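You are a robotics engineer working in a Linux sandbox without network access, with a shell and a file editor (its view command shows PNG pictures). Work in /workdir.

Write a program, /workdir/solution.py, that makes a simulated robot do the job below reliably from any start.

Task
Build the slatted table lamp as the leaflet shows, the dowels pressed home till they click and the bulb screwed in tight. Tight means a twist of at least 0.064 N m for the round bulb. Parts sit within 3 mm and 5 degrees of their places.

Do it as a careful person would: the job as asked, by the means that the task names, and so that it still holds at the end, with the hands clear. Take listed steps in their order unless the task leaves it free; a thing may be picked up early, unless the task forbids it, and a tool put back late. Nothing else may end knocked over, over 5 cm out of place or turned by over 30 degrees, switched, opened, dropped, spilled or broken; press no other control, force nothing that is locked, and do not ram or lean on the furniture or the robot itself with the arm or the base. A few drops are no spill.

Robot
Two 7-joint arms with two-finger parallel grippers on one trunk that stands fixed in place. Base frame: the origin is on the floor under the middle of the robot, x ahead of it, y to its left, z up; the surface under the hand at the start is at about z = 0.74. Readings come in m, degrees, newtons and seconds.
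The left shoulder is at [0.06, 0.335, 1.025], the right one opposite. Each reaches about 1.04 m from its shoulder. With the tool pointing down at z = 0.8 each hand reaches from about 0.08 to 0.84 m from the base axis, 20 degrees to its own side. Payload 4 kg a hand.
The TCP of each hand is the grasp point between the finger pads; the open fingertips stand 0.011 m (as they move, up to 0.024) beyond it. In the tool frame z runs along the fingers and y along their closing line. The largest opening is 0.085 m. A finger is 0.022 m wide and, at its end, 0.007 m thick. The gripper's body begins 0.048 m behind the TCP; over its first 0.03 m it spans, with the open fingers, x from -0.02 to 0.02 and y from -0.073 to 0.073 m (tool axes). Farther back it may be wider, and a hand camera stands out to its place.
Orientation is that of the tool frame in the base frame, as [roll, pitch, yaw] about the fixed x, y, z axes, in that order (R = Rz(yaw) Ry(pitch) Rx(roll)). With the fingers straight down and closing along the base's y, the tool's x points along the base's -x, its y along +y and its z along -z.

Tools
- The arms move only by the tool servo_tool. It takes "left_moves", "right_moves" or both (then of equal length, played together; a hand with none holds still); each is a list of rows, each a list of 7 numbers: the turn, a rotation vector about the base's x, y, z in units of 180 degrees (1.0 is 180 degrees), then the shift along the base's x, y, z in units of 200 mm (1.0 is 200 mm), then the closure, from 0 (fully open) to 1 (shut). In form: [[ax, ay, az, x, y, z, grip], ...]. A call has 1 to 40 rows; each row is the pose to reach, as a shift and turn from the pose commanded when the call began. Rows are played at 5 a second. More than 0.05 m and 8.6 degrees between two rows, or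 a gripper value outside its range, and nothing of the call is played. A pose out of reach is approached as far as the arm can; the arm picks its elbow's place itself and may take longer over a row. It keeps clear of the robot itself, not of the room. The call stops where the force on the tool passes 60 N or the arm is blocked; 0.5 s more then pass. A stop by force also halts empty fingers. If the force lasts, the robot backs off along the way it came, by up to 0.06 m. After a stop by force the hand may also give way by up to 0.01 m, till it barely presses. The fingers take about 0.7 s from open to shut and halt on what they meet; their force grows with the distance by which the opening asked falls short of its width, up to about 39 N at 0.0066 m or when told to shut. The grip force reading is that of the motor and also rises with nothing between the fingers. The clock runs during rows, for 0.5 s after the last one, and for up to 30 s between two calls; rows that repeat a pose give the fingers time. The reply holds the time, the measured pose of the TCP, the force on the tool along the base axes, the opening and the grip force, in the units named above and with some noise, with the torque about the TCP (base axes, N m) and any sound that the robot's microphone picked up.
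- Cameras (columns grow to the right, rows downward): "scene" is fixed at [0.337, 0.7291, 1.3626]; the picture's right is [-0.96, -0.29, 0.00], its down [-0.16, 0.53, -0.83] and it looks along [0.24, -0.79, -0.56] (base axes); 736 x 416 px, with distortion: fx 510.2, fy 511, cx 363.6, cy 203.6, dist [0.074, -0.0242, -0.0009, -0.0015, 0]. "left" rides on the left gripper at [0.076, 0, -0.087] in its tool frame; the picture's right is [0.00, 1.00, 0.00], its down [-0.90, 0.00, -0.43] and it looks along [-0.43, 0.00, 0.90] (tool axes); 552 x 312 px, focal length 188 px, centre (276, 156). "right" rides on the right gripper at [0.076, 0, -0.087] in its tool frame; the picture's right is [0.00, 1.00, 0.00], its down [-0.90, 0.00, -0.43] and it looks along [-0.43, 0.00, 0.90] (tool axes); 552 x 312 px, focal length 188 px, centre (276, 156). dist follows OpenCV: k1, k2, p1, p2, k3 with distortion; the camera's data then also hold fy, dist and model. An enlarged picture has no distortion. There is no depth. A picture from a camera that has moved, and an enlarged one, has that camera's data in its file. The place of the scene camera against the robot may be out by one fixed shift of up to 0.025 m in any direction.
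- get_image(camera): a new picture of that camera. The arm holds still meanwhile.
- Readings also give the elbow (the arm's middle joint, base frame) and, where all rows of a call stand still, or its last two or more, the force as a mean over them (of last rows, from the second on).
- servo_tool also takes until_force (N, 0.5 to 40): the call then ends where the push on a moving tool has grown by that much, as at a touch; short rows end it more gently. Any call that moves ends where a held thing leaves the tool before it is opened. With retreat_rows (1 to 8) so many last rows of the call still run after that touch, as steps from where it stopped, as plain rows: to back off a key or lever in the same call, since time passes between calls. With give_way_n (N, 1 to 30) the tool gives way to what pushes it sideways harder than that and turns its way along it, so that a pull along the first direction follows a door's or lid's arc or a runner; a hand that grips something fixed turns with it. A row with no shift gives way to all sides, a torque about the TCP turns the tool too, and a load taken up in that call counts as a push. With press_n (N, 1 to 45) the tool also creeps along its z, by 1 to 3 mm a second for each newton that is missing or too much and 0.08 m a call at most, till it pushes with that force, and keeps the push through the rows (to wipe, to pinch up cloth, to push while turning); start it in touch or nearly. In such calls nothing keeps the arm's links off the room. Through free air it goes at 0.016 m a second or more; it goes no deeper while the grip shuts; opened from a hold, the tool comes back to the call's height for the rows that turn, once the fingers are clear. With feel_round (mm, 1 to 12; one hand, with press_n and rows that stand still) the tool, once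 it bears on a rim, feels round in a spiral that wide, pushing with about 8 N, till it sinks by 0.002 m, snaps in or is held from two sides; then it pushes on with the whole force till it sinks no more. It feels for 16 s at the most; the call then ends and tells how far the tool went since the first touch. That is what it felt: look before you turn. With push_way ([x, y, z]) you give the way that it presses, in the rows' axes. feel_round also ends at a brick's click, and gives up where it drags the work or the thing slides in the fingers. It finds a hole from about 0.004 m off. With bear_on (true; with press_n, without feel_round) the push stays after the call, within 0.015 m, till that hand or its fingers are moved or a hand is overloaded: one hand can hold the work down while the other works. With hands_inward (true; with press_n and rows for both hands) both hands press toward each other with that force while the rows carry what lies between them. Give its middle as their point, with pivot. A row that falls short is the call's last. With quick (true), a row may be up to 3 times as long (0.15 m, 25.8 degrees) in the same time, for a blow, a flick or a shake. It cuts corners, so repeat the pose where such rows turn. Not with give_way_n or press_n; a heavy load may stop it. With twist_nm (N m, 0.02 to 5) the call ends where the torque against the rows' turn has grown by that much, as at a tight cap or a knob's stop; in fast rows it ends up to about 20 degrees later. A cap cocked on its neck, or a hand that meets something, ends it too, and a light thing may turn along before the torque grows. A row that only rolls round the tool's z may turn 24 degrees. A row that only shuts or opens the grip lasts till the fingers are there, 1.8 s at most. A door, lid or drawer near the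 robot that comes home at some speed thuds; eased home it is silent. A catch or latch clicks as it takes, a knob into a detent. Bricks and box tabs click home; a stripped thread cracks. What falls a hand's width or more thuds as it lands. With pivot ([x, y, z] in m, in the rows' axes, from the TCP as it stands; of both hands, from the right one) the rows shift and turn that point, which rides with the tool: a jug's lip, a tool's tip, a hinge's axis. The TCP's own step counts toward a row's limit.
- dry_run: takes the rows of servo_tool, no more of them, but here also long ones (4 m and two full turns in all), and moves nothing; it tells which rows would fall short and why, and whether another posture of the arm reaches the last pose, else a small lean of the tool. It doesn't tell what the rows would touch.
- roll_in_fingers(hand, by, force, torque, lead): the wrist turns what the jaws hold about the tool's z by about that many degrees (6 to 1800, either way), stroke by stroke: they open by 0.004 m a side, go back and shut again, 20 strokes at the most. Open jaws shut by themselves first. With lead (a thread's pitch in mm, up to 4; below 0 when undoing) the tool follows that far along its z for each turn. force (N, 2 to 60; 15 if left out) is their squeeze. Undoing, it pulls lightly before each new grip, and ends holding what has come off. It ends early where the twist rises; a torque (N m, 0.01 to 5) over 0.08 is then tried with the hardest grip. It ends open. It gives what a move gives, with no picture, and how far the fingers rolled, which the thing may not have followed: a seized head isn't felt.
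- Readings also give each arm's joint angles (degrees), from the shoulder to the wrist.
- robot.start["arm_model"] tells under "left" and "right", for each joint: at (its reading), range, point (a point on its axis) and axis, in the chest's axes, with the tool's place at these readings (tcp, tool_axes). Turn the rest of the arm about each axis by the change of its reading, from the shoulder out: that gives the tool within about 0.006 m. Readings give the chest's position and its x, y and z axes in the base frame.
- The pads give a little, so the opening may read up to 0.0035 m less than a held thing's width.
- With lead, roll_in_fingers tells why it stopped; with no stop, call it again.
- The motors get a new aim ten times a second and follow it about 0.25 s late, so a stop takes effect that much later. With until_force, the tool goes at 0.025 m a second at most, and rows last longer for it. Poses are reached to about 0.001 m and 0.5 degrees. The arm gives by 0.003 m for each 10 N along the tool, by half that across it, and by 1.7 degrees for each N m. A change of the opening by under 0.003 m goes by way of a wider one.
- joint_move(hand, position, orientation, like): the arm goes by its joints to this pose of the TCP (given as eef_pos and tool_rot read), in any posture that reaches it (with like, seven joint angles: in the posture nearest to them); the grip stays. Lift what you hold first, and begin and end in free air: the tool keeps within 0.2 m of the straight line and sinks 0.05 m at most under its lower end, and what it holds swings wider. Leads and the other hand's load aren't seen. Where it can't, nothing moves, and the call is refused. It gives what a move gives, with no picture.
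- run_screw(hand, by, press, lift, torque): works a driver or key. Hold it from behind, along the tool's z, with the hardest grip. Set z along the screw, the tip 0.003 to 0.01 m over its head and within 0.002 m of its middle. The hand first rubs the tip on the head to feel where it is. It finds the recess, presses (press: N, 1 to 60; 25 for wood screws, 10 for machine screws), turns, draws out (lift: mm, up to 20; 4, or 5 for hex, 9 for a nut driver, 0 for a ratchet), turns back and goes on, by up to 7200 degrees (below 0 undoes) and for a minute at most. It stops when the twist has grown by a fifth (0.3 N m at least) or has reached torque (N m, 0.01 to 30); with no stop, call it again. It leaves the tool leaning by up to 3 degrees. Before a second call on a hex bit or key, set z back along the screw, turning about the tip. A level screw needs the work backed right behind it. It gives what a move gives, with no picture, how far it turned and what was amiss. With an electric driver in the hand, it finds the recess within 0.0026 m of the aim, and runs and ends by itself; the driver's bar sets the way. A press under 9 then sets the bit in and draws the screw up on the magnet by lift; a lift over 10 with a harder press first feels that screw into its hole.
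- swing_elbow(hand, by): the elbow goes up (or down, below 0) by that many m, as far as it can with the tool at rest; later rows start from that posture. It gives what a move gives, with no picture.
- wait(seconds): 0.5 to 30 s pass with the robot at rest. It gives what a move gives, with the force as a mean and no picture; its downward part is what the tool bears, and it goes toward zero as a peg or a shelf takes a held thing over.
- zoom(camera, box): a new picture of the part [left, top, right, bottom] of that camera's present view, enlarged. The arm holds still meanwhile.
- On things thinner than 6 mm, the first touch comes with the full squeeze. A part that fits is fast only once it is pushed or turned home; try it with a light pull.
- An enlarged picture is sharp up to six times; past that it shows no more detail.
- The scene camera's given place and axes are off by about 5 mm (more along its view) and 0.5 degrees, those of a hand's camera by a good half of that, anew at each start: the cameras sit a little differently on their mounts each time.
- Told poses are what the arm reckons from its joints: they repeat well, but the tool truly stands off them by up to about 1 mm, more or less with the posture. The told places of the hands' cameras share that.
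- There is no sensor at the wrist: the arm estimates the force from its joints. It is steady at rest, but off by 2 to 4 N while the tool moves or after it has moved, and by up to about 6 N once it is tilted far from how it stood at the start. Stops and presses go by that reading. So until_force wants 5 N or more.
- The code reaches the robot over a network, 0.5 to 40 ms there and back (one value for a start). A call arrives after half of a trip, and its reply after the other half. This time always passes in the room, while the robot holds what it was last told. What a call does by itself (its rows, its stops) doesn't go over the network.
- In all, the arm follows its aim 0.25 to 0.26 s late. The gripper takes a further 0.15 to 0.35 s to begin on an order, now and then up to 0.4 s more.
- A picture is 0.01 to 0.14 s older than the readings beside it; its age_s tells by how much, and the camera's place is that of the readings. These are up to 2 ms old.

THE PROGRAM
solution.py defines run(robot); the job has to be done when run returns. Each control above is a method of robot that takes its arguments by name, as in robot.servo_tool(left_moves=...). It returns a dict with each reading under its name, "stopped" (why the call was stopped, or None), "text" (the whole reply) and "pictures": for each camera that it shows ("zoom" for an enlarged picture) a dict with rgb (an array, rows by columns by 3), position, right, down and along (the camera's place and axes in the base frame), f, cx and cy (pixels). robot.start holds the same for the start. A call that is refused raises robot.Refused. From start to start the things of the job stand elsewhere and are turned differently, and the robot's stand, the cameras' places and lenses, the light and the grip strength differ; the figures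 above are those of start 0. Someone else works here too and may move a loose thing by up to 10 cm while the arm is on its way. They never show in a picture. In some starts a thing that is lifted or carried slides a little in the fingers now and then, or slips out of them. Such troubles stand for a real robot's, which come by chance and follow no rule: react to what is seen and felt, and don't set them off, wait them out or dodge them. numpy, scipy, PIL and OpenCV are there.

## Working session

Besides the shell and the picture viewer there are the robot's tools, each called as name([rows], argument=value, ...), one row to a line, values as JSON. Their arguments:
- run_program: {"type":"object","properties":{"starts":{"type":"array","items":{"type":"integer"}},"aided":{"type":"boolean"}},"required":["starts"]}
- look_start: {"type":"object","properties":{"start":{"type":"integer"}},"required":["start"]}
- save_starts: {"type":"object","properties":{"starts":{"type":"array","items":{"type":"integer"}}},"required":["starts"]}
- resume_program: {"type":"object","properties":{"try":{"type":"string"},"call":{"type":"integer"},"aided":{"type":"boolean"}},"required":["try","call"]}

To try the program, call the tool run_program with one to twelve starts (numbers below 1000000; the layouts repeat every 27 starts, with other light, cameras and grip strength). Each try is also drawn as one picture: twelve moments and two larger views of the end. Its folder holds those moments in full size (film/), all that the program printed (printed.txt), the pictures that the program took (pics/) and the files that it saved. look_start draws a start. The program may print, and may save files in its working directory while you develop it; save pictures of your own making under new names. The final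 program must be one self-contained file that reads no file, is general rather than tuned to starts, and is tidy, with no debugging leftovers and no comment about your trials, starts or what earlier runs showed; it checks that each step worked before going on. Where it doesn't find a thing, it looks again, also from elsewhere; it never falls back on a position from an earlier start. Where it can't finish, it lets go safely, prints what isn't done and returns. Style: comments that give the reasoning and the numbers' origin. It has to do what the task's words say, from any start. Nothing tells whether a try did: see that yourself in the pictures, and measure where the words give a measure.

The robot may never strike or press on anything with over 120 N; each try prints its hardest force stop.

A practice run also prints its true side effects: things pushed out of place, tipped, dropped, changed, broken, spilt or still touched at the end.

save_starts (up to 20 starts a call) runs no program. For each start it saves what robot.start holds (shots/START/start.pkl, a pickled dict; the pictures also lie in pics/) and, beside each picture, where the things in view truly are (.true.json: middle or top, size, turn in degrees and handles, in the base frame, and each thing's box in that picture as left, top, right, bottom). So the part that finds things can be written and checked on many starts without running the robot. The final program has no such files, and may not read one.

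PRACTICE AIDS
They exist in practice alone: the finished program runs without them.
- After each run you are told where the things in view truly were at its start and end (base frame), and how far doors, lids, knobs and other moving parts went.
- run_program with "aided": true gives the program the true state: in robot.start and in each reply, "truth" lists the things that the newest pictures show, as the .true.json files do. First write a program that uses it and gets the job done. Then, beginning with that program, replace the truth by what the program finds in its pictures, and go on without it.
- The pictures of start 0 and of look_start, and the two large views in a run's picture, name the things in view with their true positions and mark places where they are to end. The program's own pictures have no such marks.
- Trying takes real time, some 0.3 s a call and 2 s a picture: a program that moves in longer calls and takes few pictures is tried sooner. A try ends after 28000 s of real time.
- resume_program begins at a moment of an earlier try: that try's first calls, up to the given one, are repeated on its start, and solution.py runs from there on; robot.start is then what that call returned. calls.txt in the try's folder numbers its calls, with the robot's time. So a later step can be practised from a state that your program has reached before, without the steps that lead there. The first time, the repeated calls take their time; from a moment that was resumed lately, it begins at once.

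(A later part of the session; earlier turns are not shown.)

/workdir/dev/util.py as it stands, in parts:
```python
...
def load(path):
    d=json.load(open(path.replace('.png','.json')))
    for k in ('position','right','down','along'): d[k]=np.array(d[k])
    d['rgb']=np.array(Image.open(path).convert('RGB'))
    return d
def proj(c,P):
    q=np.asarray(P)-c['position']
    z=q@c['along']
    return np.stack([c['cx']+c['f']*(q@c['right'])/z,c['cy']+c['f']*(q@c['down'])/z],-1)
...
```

View /tmp/a.png

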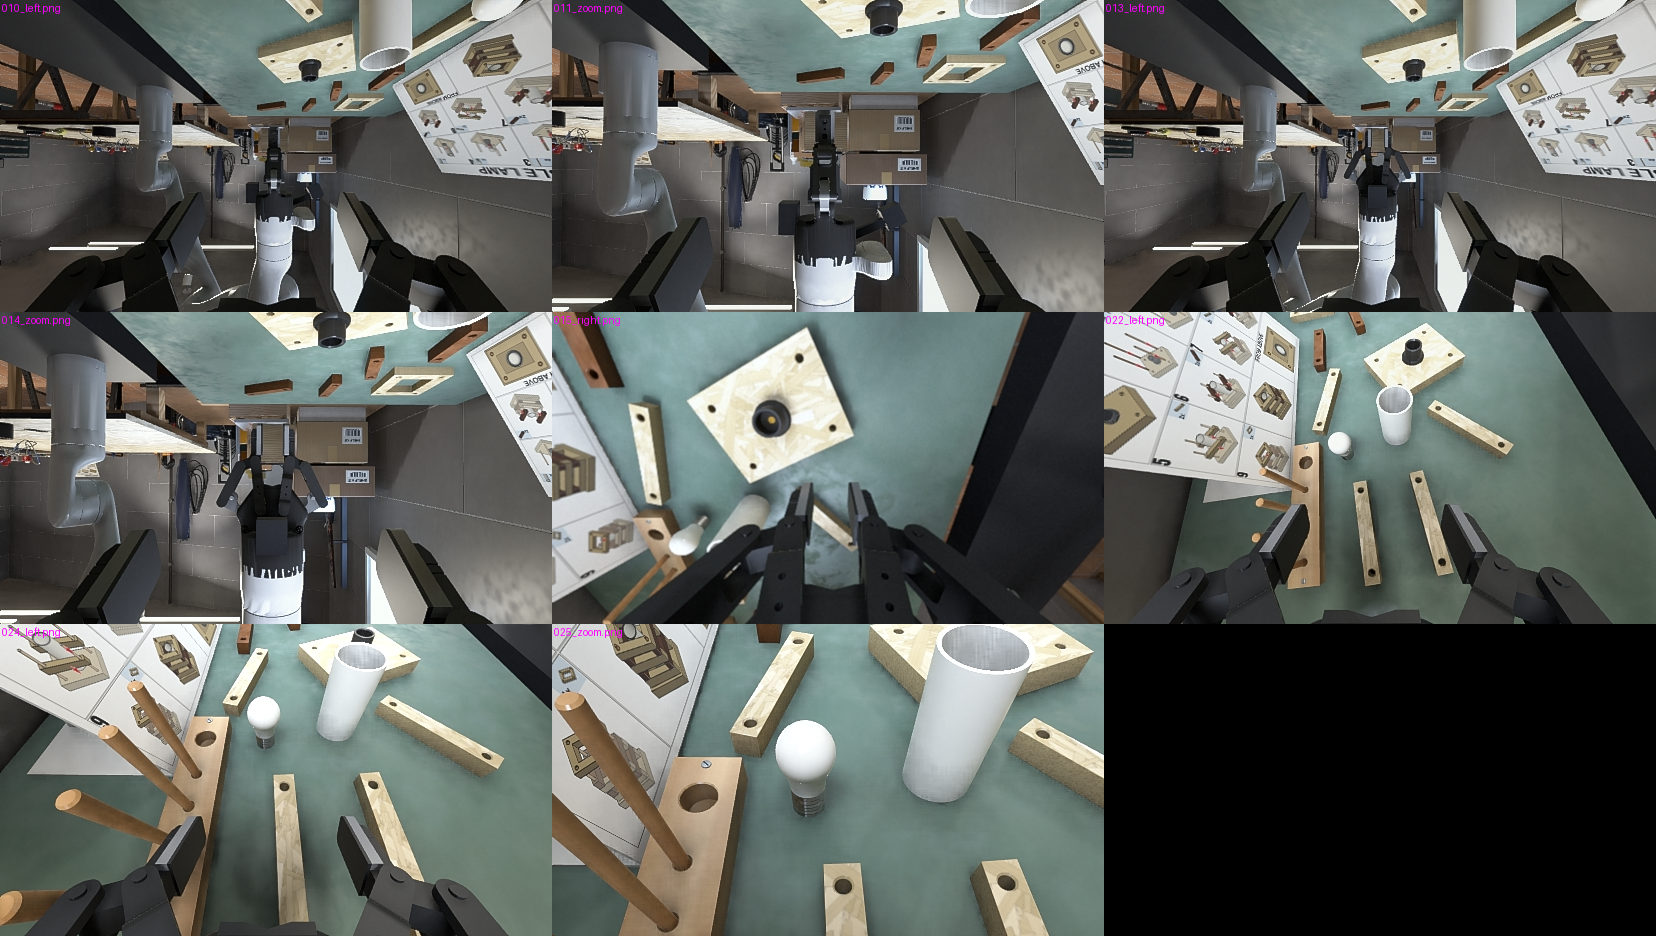

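```bash
cd /workdir; ls; cat src/*.py; cat dev/util.py; cat /tmp/survey.py
```

```text
dev
pics
runs
shots
solution.py
src
start0
import cv2
import numpy as np
from numpy.linalg import inv, norm
from scipy.optimize import least_squares
from scipy.spatial import ConvexHull
from scipy.spatial.transform import Rotation

UP = np.array([0.0, 0.0, 1.0])
TABLE = 0.74

# ---------------------------------------------------------------- poses (4 x 4 matrices)

def pose(xyz=(0, 0, 0), turn=(0, 0, 0)):
    """A pose from a position and a rotation vector in degrees."""
    T = np.eye(4)
    T[:3, :3] = Rotation.from_rotvec(np.array(turn, float), degrees=True).as_matrix()
    T[:3, 3] = xyz
    return T


def flat(x, y, z, yaw=0.0):
    return pose((x, y, z), (0, 0, yaw))


def turned(axis, angle):
    return pose(turn=np.eye(3)['xyz'.index(axis)] * angle)


def raised(T, dz):
    return pose((0, 0, dz)) @ T


def apply(T, points):
    return np.asarray(points) @ T[:3, :3].T + T[:3, 3]


def rotvec(R):
    return Rotation.from_matrix(R[:3, :3]).as_rotvec(degrees=True)


def heading(v):
    return np.degrees(np.arctan2(v[1], v[0]))


def wrap(angle, period=360):
    return (angle + period / 2) % period - period / 2


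def unit(v):
    return v / np.maximum(norm(v, axis=-1, keepdims=True), 1e-12)


def swing(a, b):
    """The rotation vector of the shortest turn from direction a to direction b."""
    axis = np.cross(a, b)
    return unit(axis) * np.degrees(np.arctan2(norm(axis), np.dot(a, b)))


def tool_pose(xyz, yaw, lean=(0, 0, 0)):
    """Fingers down and the camera's side towards yaw, then leaned by a rotation vector."""
    return pose(xyz, lean) @ turned('z', yaw) @ turned('x', 180)


def yaw_and_lean(T):
    lean = swing(-UP, T[:3, 2])
    return heading((pose(turn=-lean) @ T)[:3, 0]), lean


import json, numpy as np, cv2
from PIL import Image
def load(path):
    d=json.load(open(path.replace('.png','.json')))
    for k in ('position','right','down','along'): d[k]=np.array(d[k])
    d['rgb']=np.array(Image.open(path).convert('RGB'))
    return d
def proj(c,P):
    q=np.asarray(P)-c['position']
    z=q@c['along']
    return np.stack([c['cx']+c['f']*(q@c['right'])/z,c['cy']+c['f']*(q@c['down'])/z],-1)
def back(c,uv,z):
    uv=np.asarray(uv,float)
    d=c['along']+((uv[...,0:1]-c['cx'])/c['f'])*c['right']+((uv[...,1:2]-c['cy'])/c['f'])*c['down']
    return c['position']+d*((z-c['position'][2])/d[...,2:3])
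def rect(c,ctr,half,res,grid=None):
    n=int(2*half/res)
    g=(np.arange(n)-n/2)*res
    X,Y=np.meshgrid(ctr[0]+g,ctr[1]-g)
    uv=proj(c,np.stack([X,Y,np.full_like(X,ctr[2])],-1)).astype(np.float32)
    im=cv2.remap(c['rgb'],uv[...,0],uv[...,1],cv2.INTER_CUBIC)
    if grid:
        for k in range(0,n,int(round(grid/res))):
            im[k,::4]=(255,0,0); im[::4,k]=(255,0,0)
    return im
import pickle
SHOULDER={'left':np.array([0.06,0.335,1.025]),'right':np.array([0.06,-0.335,1.025])}
class Arm:
    def __init__(s,rob,name):
        s.rob=rob; s.name=name; s.sh=SHOULDER[name]; s.side=1 if name=='left' else -1; s.grip=0.
    @property
    def T(s):
        r=s.rob.last; T=pose(r[s.name+'_eef_pos']); T[:3,:3]=Rotation.from_euler('xyz',r[s.name+'_tool_rot'],degrees=True).as_matrix(); return T
    def wrist(s,T): return T[:3,3]-0.3095*T[:3,2]-s.sh
    def neutral(s,T): return heading(s.wrist(T))-s.side*20
    def reachable(s,T):
        for _ in range(60):
            w=s.wrist(T)
            if norm(w)<0.72: break
            ax=unit(np.cross(T[:3,2],w)); p=T[:3,3].copy(); T=pose(turn=ax)@T; T[:3,3]=p
        return T
    def move(s,T1):
        T0=s.T; y0,l0=yaw_and_lean(T0); y1,l1=yaw_and_lean(T1)
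        c=s.neutral(T0)-s.side*s.rob.last[s.name+'_joint angles'][6]
        y0=c+wrap(y0-c); c=s.neutral(T1); y1=c+wrap(y1-c)
        n=int(np.ceil(1.5*max(norm(T1[:3,3]-T0[:3,3])/0.045,(abs(y1-y0)+norm(l1-l0))/8)))+1
        u=np.arange(1,n+1)/n; u=u*u*(3-2*u)
        P=[tool_pose(T0[:3,3]*(1-a)+T1[:3,3]*a,y0+(y1-y0)*a,l0+(l1-l0)*a) for a in u]+[T1]*2
        ref=T0
        for i in range(0,len(P),20):
            rows=[[*(rotvec(T@inv(ref))/180),*((T[:3,3]-ref[:3,3])/0.2),s.grip] for T in P[i:i+20]]
            s.rob.last=s.rob.r.servo_tool(**{s.name+'_moves':np.array(rows).tolist()}); ref=P[i:i+20][-1]
        r=s.rob.last; print(s.name,r['t'],np.round(s.T[:3,3]-T1[:3,3],4),r[s.name+'_joint angles'],r['stopped'], round(y1-c))
class Rob: pass
def run(robot):
    R=Rob(); R.r=robot; R.last=robot.start
    A={n:Arm(R,n) for n in SHOULDER}
    out=[]
    def shot(a,box=None):
        r=robot.zoom(camera=a.name,box=box) if box else robot.get_image(camera=a.name)
        p=r['pictures']['zoom' if box else a.name]
        out.append(dict(pic=p,hand=a.name,T=a.T,w=R.last[a.name+'_grip_width'],truth=r.get('truth')))
    def view(a,x,y,h,yaw):
        T=tool_pose((x,y,TABLE+h),yaw)
        for _ in range(3):
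            T=a.reachable(T)
            d=T[:3,:3]@unit(np.array([-0.117,0,0.993])); cam=np.array([x,y,TABLE])-d*h/-d[2]
            T[:3,3]=cam-T[:3,:3]@[0.076,0,-0.087]
        a.move(a.reachable(T))
    a=A['right']; a.move(tool_pose((0.4,-0.55,1.05),90))
    a=A['left']
    for x,y in ((0.45,0.3),(0.75,0.3),(0.75,0.0),(0.45,0.0)):
        view(a,x,y,0.37,0); shot(a); shot(a,[112,0,440,185])
    a.move(tool_pose((0.4,0.45,1.05),0))
    a=A['right']
    for x,y in ((0.45,-0.45),(0.75,-0.45),(0.75,-0.15),(0.45,-0.15)):
        view(a,x,y,0.37,0); shot(a); shot(a,[112,0,440,185])
    pickle.dump(out,open('survey.pkl','wb'))
```

```bash
cd /workdir; cat dev/lib0.py; cat dev/mont.py; cat dev/pr.sh; ls runs; ls runs/008_start7 runs/008_start7/pics; cat shots/0/pics/*right.true.json | head -c 3000
```

```text
import numpy as np, pickle, time
from scipy.spatial.transform import Rotation as Rot
def Rof(rpy): return Rot.from_euler('xyz', rpy, degrees=True).as_matrix()
def down(yaw, lean=0.0):
    # yaw: direction of tool x in base; lean about tool y
    return Rot.from_euler('z', yaw, degrees=True).as_matrix() @ np.diag([1.,-1,-1]) @ Rot.from_euler('y', lean, degrees=True).as_matrix()
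class B:
    def __init__(s, robot):
        s.r=robot; s.last=robot.start; s.grip={'left':0.,'right':0.}; s.n=0
    def pose(s,h): return np.array(s.last[h+'_eef_pos']), Rof(s.last[h+'_tool_rot'])
    def call(s,name,**k):
        r=getattr(s.r,name)(**k)
        if 'left_eef_pos' in r: s.last=r
        return r
    def move(s,h,p=None,R=None,grip=None,step=0.04,rv=None,hold=0,say=True,**k):
        p0,R0=s.pose(h)
        d=np.zeros(3) if p is None else np.array(p)-p0
        if rv is None: rv=np.zeros(3) if R is None else Rot.from_matrix(R@R0.T).as_rotvec()
        if grip is not None: s.grip[h]=grip
        n=int(max(1,np.ceil(np.linalg.norm(d)/step),np.ceil(np.degrees(np.linalg.norm(rv))/8)))
        rows=[[*(rv*i/n/np.pi),*(d*i/n/0.2),s.grip[h]] for i in range(1,n+1)]
        rows+= [rows[-1]]*hold
        r=s.call('servo_tool',**{h+'_moves':[[float(x) for x in q] for q in rows]},**k)
        if say: s.say(h,r)
        return r
    def say(s,h,r):
        extra=[l for l in r['text'].split('\n') if not l.startswith(('left_','right_','chest','t:','left joints','right joints'))]
        print('t',r['t'],h,r[h+'_eef_pos'],r[h+'_tool_rot'],'F',r[h+'_contact_force'],'T',r[h+'_ft_torque'],'w',r[h+'_grip_width'],r[h+'_grasp_force'],r['stopped'],extra)
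    def zoom_at(s,h,P,size):
        p,R=s.pose(h)
        c=p+R@[0.076,0,-0.087]; q=R.T@(np.array(P)-c)
        x,y,z=q[1],q@[-0.9026,0,-0.4305],q@[-0.4305,0,0.9026]
        u,v=276+187.7*x/z,156+187.7*y/z
        w=187.7*size/z/2; hh=w*312/552
        box=[u-w,v-hh,u+w,v+hh]
        r=s.call('zoom',camera=h,box=[float(b) for b in box]); print('zoom',np.round(box),r['text'], r['pictures']['zoom']['rgb'].shape)
        return r['pictures']['zoom']
    def truth(s,name,cam='scene'):
        r=s.call('get_image',camera=cam)
        return [(t['name'],t['centre'],t['yaw'],t['tilt'],t['foot_top_z']) for t in r['truth'] if name in t['name']]
    def go(s,h,p,yaw,lean=0,grip=None,fine=True):
        # unwrapped yaw through the outer side
        p0,R0=s.pose(h); y0=np.degrees(np.arctan2(R0[1,0],R0[0,0]))
        mid=-28 if h=='left' else 35
        w=lambda a:(a-mid+180)%360-180
        d=w(yaw)-w(y0)
        while abs(d)>150:
            st=np.sign(d)*120; y0+=st; d-=st
            s.move(h,p0,down(y0),say=False)
        r=s.move(h,p,down(yaw,lean),grip=grip,hold=2,say=not fine)
        if fine: r=s.move(h,p,down(yaw,lean),hold=2)
        return r
    def setgrip(s,h,g,n=5):
        return s.move(h,grip=g,hold=n)

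    def az(s,h,p):
        return np.degrees(np.arctan2(p[1]-(0.335 if h=='left' else -0.335),p[0]-0.06))
    def near(s,h,p,yaw):
        a=s.az(h,p); return a+(yaw-a+90)%180-90
    def dz(s,h,dz,**k):
        p,_=s.pose(h); return s.move(h,p+[0,0,dz],**k)
import sys, numpy as np, os
from PIL import Image, ImageDraw
def mont(files,out,cols=2,scale=1):
    ims=[Image.open(f).convert('RGB') for f in files]
    w=max(i.width for i in ims); h=max(i.height for i in ims)
    rows=(len(ims)+cols-1)//cols
    M=Image.new('RGB',(w*cols,h*rows))
    for k,(i,f) in enumerate(zip(ims,files)):
        ImageDraw.Draw(i).text((2,2),os.path.basename(f),fill=(255,0,255))
        M.paste(i,((k%cols)*w,(k//cols)*h))
    if scale!=1: M=M.resize((int(M.width*scale),int(M.height*scale)),Image.LANCZOS)
    M.save(out)
if __name__=='__main__':
    mont(sys.argv[4:],sys.argv[1],int(sys.argv[2]),float(sys.argv[3]))
#!/bin/bash
sed -e 's/stopped in row \([0-9]*\) ([a-z]* hand): the force on the tool changed[^]["]*/UF\1/g' $1/printed.txt | cut -c1-${2:-260}
002_start0
003_start0
004_start13
005_start13
006_start13
007_start27
007_start28
007_start29
007_start30
007_start31
007_start32
007_start33
007_start34
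007_start35
007_start36
007_start37
007_start38
008_start7
runs/008_start7:
calls.txt
film
film.png
pics
printed.txt
solution.py
survey.pkl

runs/008_start7/pics:
000_left.json
000_left.png
000_right.json
000_right.png
000_scene.json
000_scene.png
010_left.json
010_left.png
011_zoom.json
011_zoom.png
013_left.json
013_left.png
014_zoom.json
014_zoom.png
015_right.json
015_right.png
022_left.json
022_left.png
024_left.json
024_left.png
025_zoom.json
025_zoom.png
{"time_s": 0.0, "things": [{"name": "lamp base", "centre": [0.7, -0.104, 0.768], "size": [0.176, 0.136, 0.056], "yaw": 177.0, "tilt": 0, "foot_top_z": [0.74, 0.796], "box": [308, 174, 386, 242]}, {"name": "tube shade", "centre": [0.639, 0.061, 0.792], "size": [0.056, 0.056, 0.104], "yaw": 121.0, "tilt": 0, "foot_top_z": [0.74, 0.844], "box": [406, 174, 477, 231]}, {"name": "long slat", "centre": [0.372, 0.142, 0.751], "size": [0.164, 0.024, 0.022], "yaw": -164.0, "tilt": 0, "foot_top_z": [0.74, 0.762], "box": [503, 0, 552, 102]}, {"name": "long slat", "centre": [0.561, 0.246, 0.751], "size": [0.164, 0.024, 0.022], "yaw": -60.0, "tilt": 0, "foot_top_z": [0.74, 0.762], "box": [477, 136, 552, 180]}, {"name": "short slat", "centre": [0.348, -0.256, 0.751], "size": [0.124, 0.024, 0.022], "yaw": 94.0, "tilt": 0, "foot_top_z": [0.74, 0.762], "box": [234, 13, 320, 42]}, {"name": "short slat", "centre": [0.549, -0.208, 0.751], "size": [0.124, 0.024, 0.022], "yaw": -91.0, "tilt": 0, "foot_top_z": [0.74, 0.762], "box": [269, 141, 335, 158]}, {"name": "long slat", "centre": [0.405, -0.028, 0.751], "size": [0.164, 0.024, 0.022], "yaw": -40.0, "tilt": 0, "foot_top_z": [0.74, 0.762], "box": [369, 16, 475, 114]}, {"name": "long slat", "centre": [0.683, 0.197, 0.751], "size": [0.164, 0.024, 0.022], "yaw": 103.0, "tilt": 0, "foot_top_z":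 [0.74, 0.762], "box": [461, 190, 522, 211]}, {"name": "short slat", "centre": [0.473, -0.238, 0.751], "size": [0.124, 0.024, 0.022], "yaw": 114.0, "tilt": 0, "foot_top_z": [0.74, 0.762], "box": [253, 90, 323, 132]}, {"name": "short slat", "centre": [0.42, -0.38, 0.751], "size": [0.124, 0.024, 0.022], "yaw": 166.0, "tilt": 0, "foot_top_z": [0.74, 0.762], "box": [191, 34, 216, 118]}, {"name": "lamp frame", "centre": [0.721, -0.312, 0.749], "size": [0.164, 0.124, 0.018], "yaw": 91.0, "tilt": 0, "foot_top_z": [0.74, 0.758], "box": [214, 192, 288, 238]}, {"name": "beech dowel", "centre": [0.77, 0.33, 0.811], "size": [0.01, 0.01, 0.13], "yaw": 180.0, "tilt": 0, "foot_top_z": [0.746, 0.876], "box": [516, 234, 552, 262]}, {"name": "beech dowel", "centre": [0.77, 0.29, 0.811], "size": [0.01, 0.01, 0.13], "yaw": 180.0, "tilt": 0, "foot_top_z": [0.746, 0.876], "box": [499, 234, 552, 276]}, {"name": "beech dowel", "centre": [0.77, 0.25, 0.811], "size": [0.01, 0.01, 0.13], "yaw": 180.0, "tilt": 0, "foot_top_z": [0.746, 0.876], "box": [483, 234, 548, 286]}, {"name": "beech dowel", "centre": [0.77, 0.21, 0.811], "size": [0.01, 0.01, 0.13], "yaw": 180.0, "tilt": 0, "foot_top_z": [0.746, 0.876], "box": [467, 234, 527, 286]}, {"name": "round bulb", "centre": [0.731, 0.05, 0.776], "size": [0.04, 0.04, 0.072], "yaw": -82.0, "tilt": 0, "foot_top_z": [0.74, 0.812], "box": [396, 213, 428, 242]}]}
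```

```bash
cd /workdir; python3 dev/mont.py /tmp/m.png 2 1.4 runs/008_start7/pics/{010_left,011_zoom,013_left,014_zoom,015_right,022_left,024_left,025_zoom}.png
```

```text
(no output)
```

View /tmp/m.png

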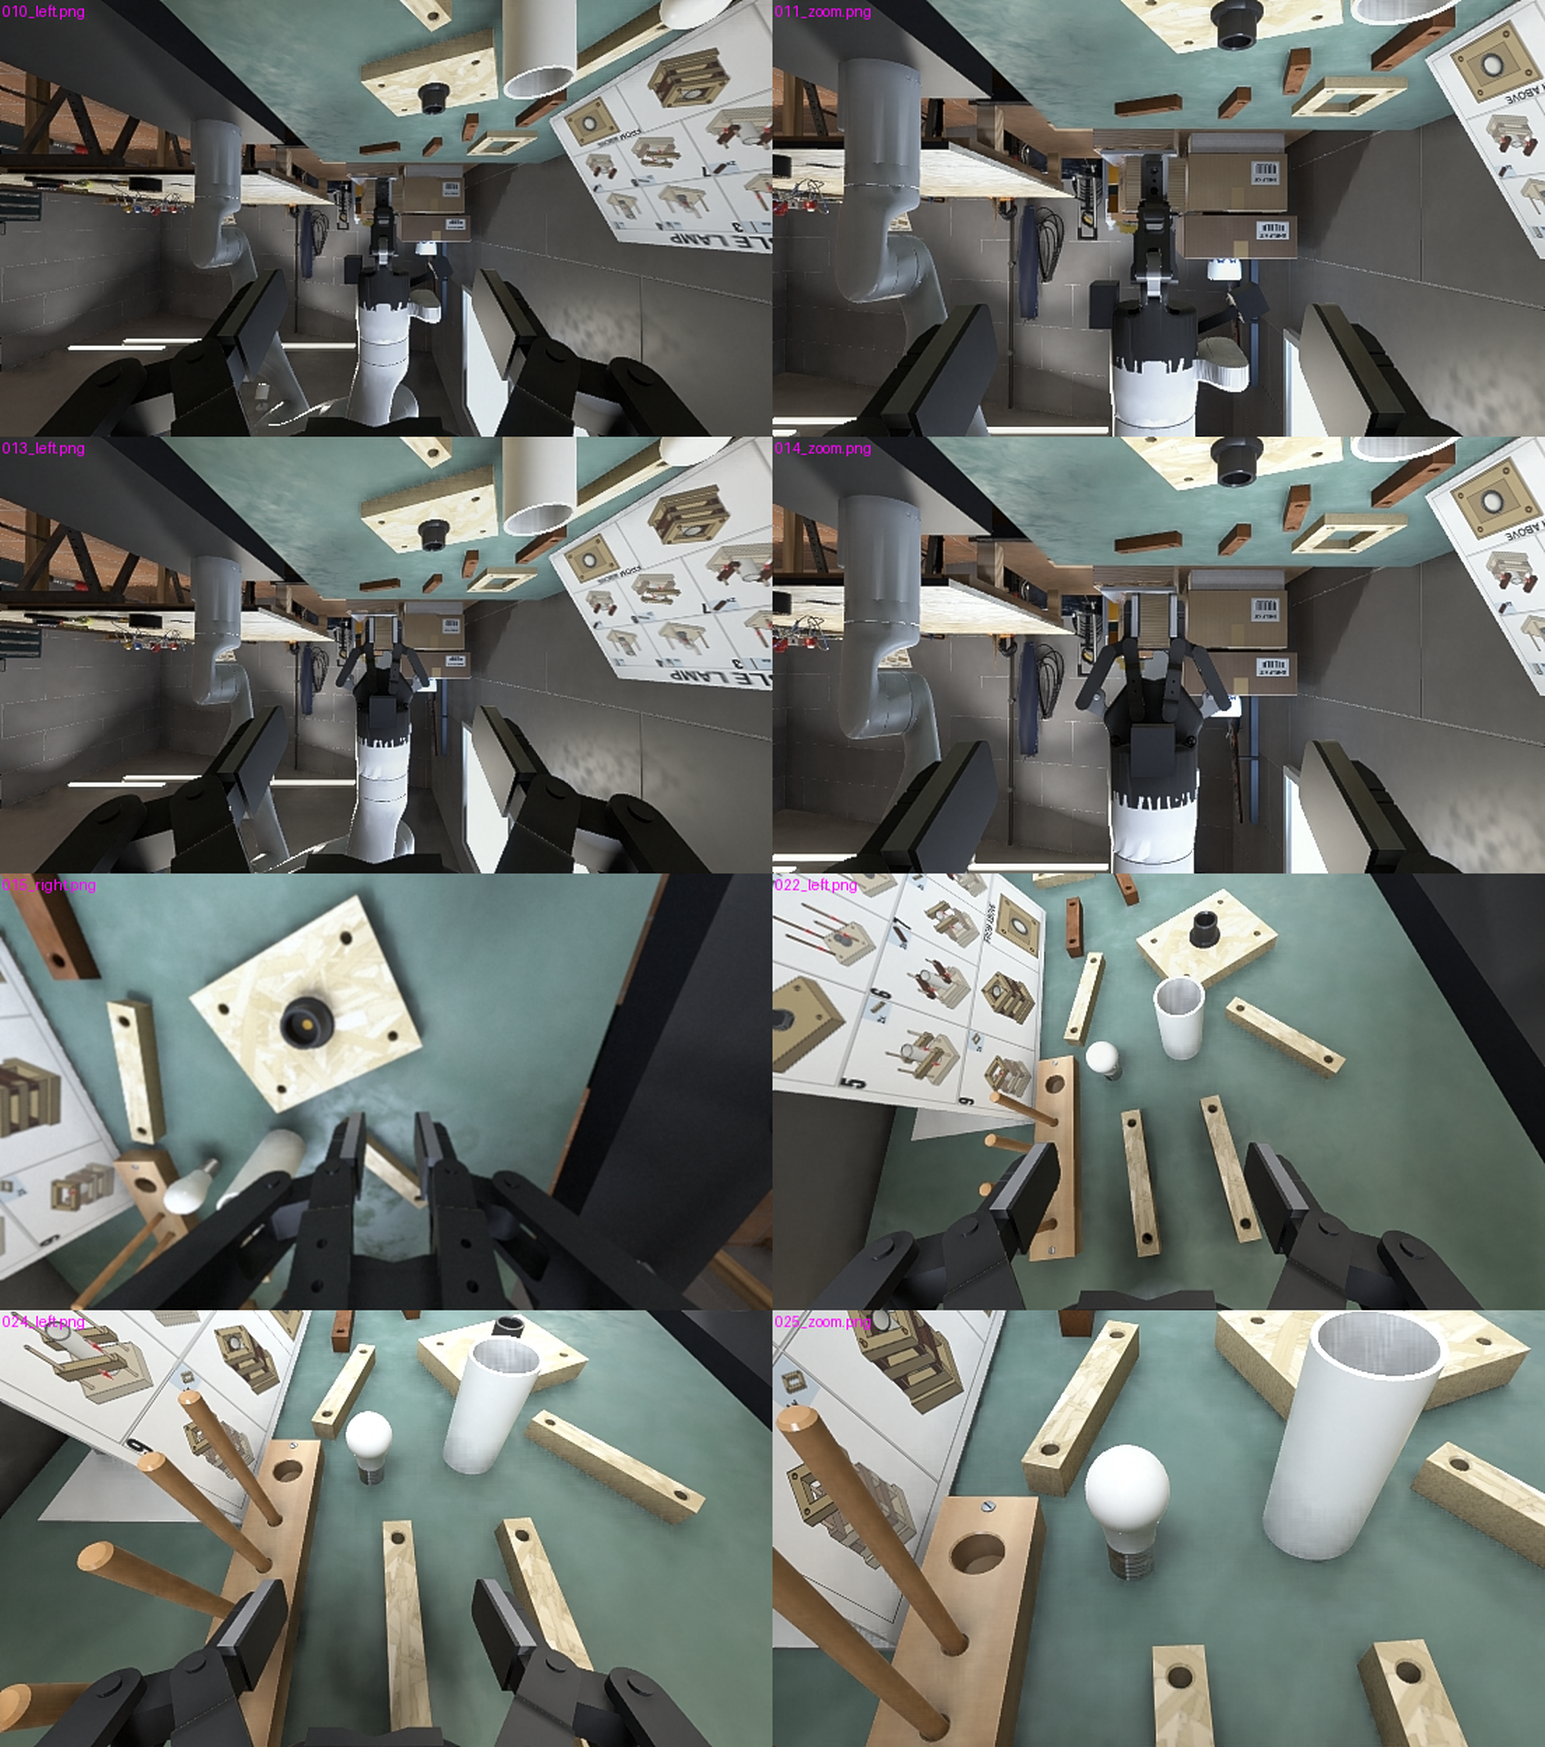

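```bash
cd /workdir; cat > /tmp/a.py <<'E'
import sys; sys.path.insert(0,'dev')
from util import *
import pickle, glob
def plane(c,O,ex,ey,xr,yr,res,step=0.01,gamma=0.5):
    xs=np.arange(xr[0],xr[1],res); ys=np.arange(yr[1],yr[0],-res)
    X,Y=np.meshgrid(xs,ys)
    P=np.array(O)+X[...,None]*np.array(ex)+Y[...,None]*np.array(ey)
    uv=proj(c,P).astype(np.float32)
    im=cv2.remap(c['rgb'],uv[...,0],uv[...,1],cv2.INTER_CUBIC)
    im=(255*(im/255.)**gamma).astype(np.uint8)
    for g in np.arange(-0.4,0.4,step):
        k=int(round((g-xr[0])/res))
        if 0<=k<len(xs): im[::5,k]=(255,0,0); cv2.putText(im,str(int(round(g*1000))),(k-8,10),0,0.33,(255,255,0))
        k=int(round((yr[1]-g)/res))
        if 0<=k<len(ys): im[k,::5]=(255,0,0); cv2.putText(im,str(int(round(g*1000))),(0,k+3),0,0.33,(255,255,0))
    return im
d='runs/008_start7/pics/'
a=plane(load(d+'011_zoom.png'),(0.45,-0.08,0.93),(1,0,0),(0,0,1),(-0.08,0.12),(-0.04,0.24),0.0004,0.02)
b=plane(load(d+'014_zoom.png'),(0.45,-0.08,0.93),(1,0,0),(0,0,1),(-0.09,0.09),(-0.04,0.24),0.0004,0.02)
c=load(d+'025_zoom.png'); v=np.array([0.692,0.092,0.776])-c['position']; ex=np.cross(v,[0,0,1]); ex/=np.linalg.norm(ex)
print(c['position'],v)
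e=plane(c,(0.692,0.092,0.74),ex,(0,0,1),(-0.04,0.04),(-0.02,0.092),0.00016,0.01,1)
h=min(a.shape[0],b.shape[0],e.shape[0])
Image.fromarray(np.hstack([a[:h],b[:h],e[:h]])).save('/tmp/m.png')
import json
for s in range(14):
    T={}
    for f in glob.glob(f'shots/{s}/pics/*.true.json'):
        for t in json.load(open(f))['things']: T[(t['name'],tuple(t['centre']))]=t
    print(s,[(k[0][:5],k[1]) for k in T if k[0] in('round bulb','tube shade','lamp base')],sorted(k[1][1] for k in T if 'dowel' in k[0]))
E
python3 /tmp/a.py
```

```text
[0.6806 0.2756 0.9527] [ 0.0114 -0.1836 -0.1767]
0 [('lamp ', (0.7, -0.104, 0.768)), ('tube ', (0.639, 0.061, 0.792)), ('round', (0.731, 0.05, 0.776))] [0.21, 0.25, 0.29, 0.33]
1 [('lamp ', (0.573, -0.072, 0.768)), ('tube ', (0.766, -0.157, 0.792)), ('round', (0.741, 0.284, 0.776))] [0.11, 0.15, 0.19, 0.23]
2 [('lamp ', (0.45, 0.009, 0.768)), ('tube ', (0.556, 0.2, 0.792)), ('round', (0.68, 0.062, 0.776))] [0.31, 0.35, 0.39, 0.43]
3 [('lamp ', (0.6, 0.05, 0.768)), ('tube ', (0.398, 0.027, 0.792)), ('round', (0.478, 0.047, 0.776))] [0.31, 0.35, 0.39, 0.43]
4 [('lamp ', (0.621, -0.061, 0.768)), ('tube ', (0.431, -0.074, 0.792)), ('round', (0.512, 0.28, 0.776))] [0.21, 0.25, 0.29, 0.33]
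5 [('lamp ', (0.648, -0.108, 0.768)), ('tube ', (0.43, 0.046, 0.792)), ('round', (0.604, 0.246, 0.776))] [0.16, 0.2, 0.24, 0.28]
6 [('lamp ', (0.6, -0.1, 0.768)), ('tube ', (0.734, -0.09, 0.792)), ('round', (0.594, 0.079, 0.776))] [0.16, 0.2, 0.24, 0.28]
7 [('lamp ', (0.526, -0.106, 0.768)), ('tube ', (0.587, 0.06, 0.792)), ('round', (0.692, 0.092, 0.776))] [0.16, 0.2, 0.24, 0.28]
8 [('lamp ', (0.623, -0.073, 0.768)), ('tube ', (0.419, 0.016, 0.792)), ('round', (0.768, -0.201, 0.776))] [0.16, 0.2, 0.24, 0.28]
9 [('lamp ', (0.64, -0.019, 0.768)), ('tube ', (0.421, 0.014, 0.792)), ('round', (0.612, 0.134, 0.776))] [0.21, 0.25, 0.29, 0.33]
10 [('lamp ', (0.712, 0.026, 0.768)), ('tube ', (0.47, 0.17, 0.792)), ('round', (0.686, -0.184, 0.776))] [0.21, 0.25, 0.29, 0.33]
11 [('lamp ', (0.513, -0.177, 0.768)), ('tube ', (0.71, -0.125, 0.792)), ('round', (0.628, -0.115, 0.776))] [0.11, 0.15, 0.19, 0.23]
12 [('lamp ', (0.598, 0.06, 0.768)), ('tube ', (0.417, 0.1, 0.792)), ('round', (0.768, 0.064, 0.776))] [0.21, 0.25, 0.29, 0.33]
13 [('lamp ', (0.448, -0.051, 0.768)), ('tube ', (0.616, 0.108, 0.792)), ('round', (0.616, 0.39, 0.776))] [0.21, 0.25, 0.29, 0.33]
```

View /tmp/m.png

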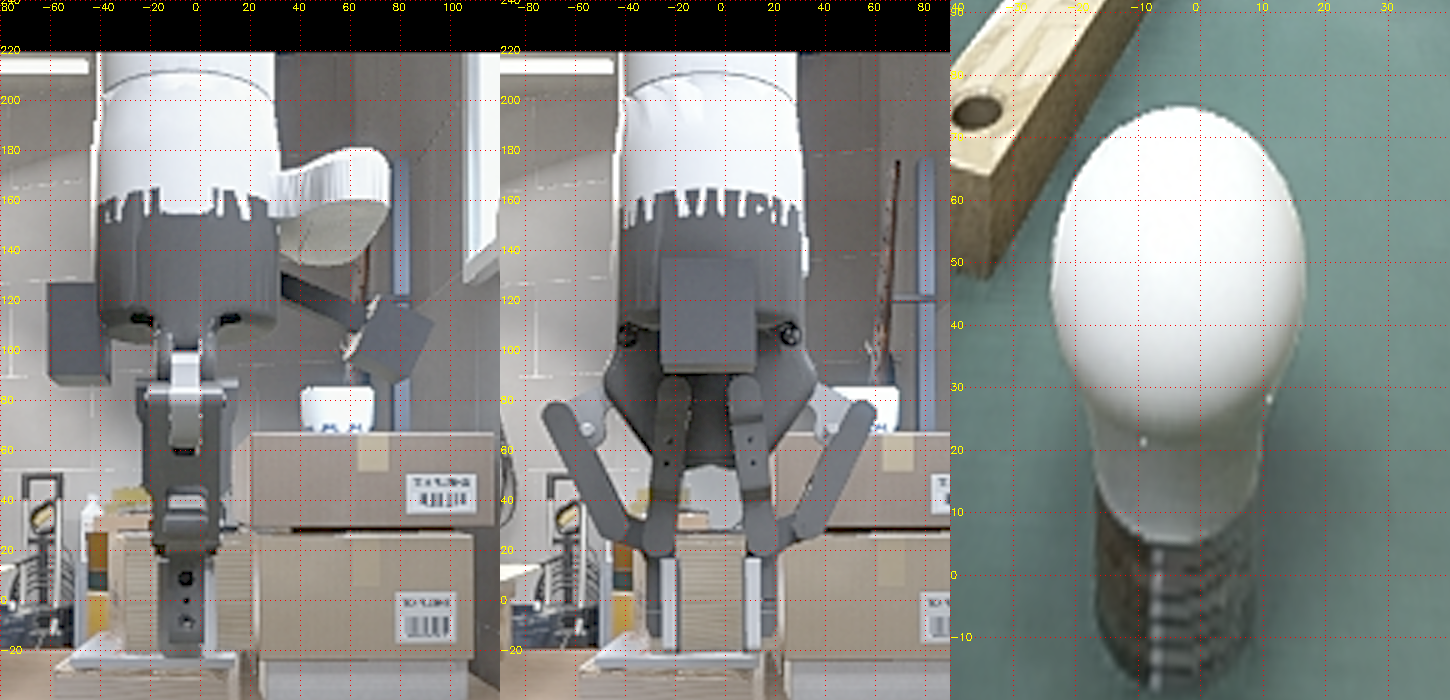

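```bash
cd /workdir
cat > /tmp/a.py <<'E'
import sys; sys.path.insert(0,'dev')
from util import *
import pickle
ims=[]
for s in range(27,39):
    S=pickle.load(open(f'runs/007_start{s}/survey.pkl','rb'))
    xs=np.arange(1.1,0.25,-0.0025); ys=np.arange(0.75,-0.75,-0.003)
    Y,X=np.meshgrid(ys,xs); best=np.full(X.shape,9.); out=np.zeros(X.shape+(3,),np.uint8)
    for e in S[::2]:
        c={k:(np.array(v) if k!='f' else v) for k,v in e['pic'].items() if k in('rgb','position','right','down','along','f','cx','cy')}
        P=np.stack([X,Y,np.full_like(X,0.75)],-1); uv=proj(c,P).astype(np.float32)
        ok=(uv[...,0]>1)&(uv[...,0]<550)&(uv[...,1]>1)&(uv[...,1]<180)&((P-c['position'])@c['along']>0)
        d=np.hypot(X-c['position'][0]+0.05,Y-c['position'][1]); m=ok&(d<best); best[m]=d[m]
        out[m]=cv2.remap(c['rgb'],uv[...,0],uv[...,1],cv2.INTER_LINEAR)[m]
    cv2.putText(out,str(s),(5,330),0,0.6,(255,0,255),2); ims.append(out)
Image.fromarray(np.vstack([np.hstack(ims[i:i+3]) for i in range(0,12,3)])).save('/tmp/m.png')
E
python3 /tmp/a.py
```

```text
(no output)
```

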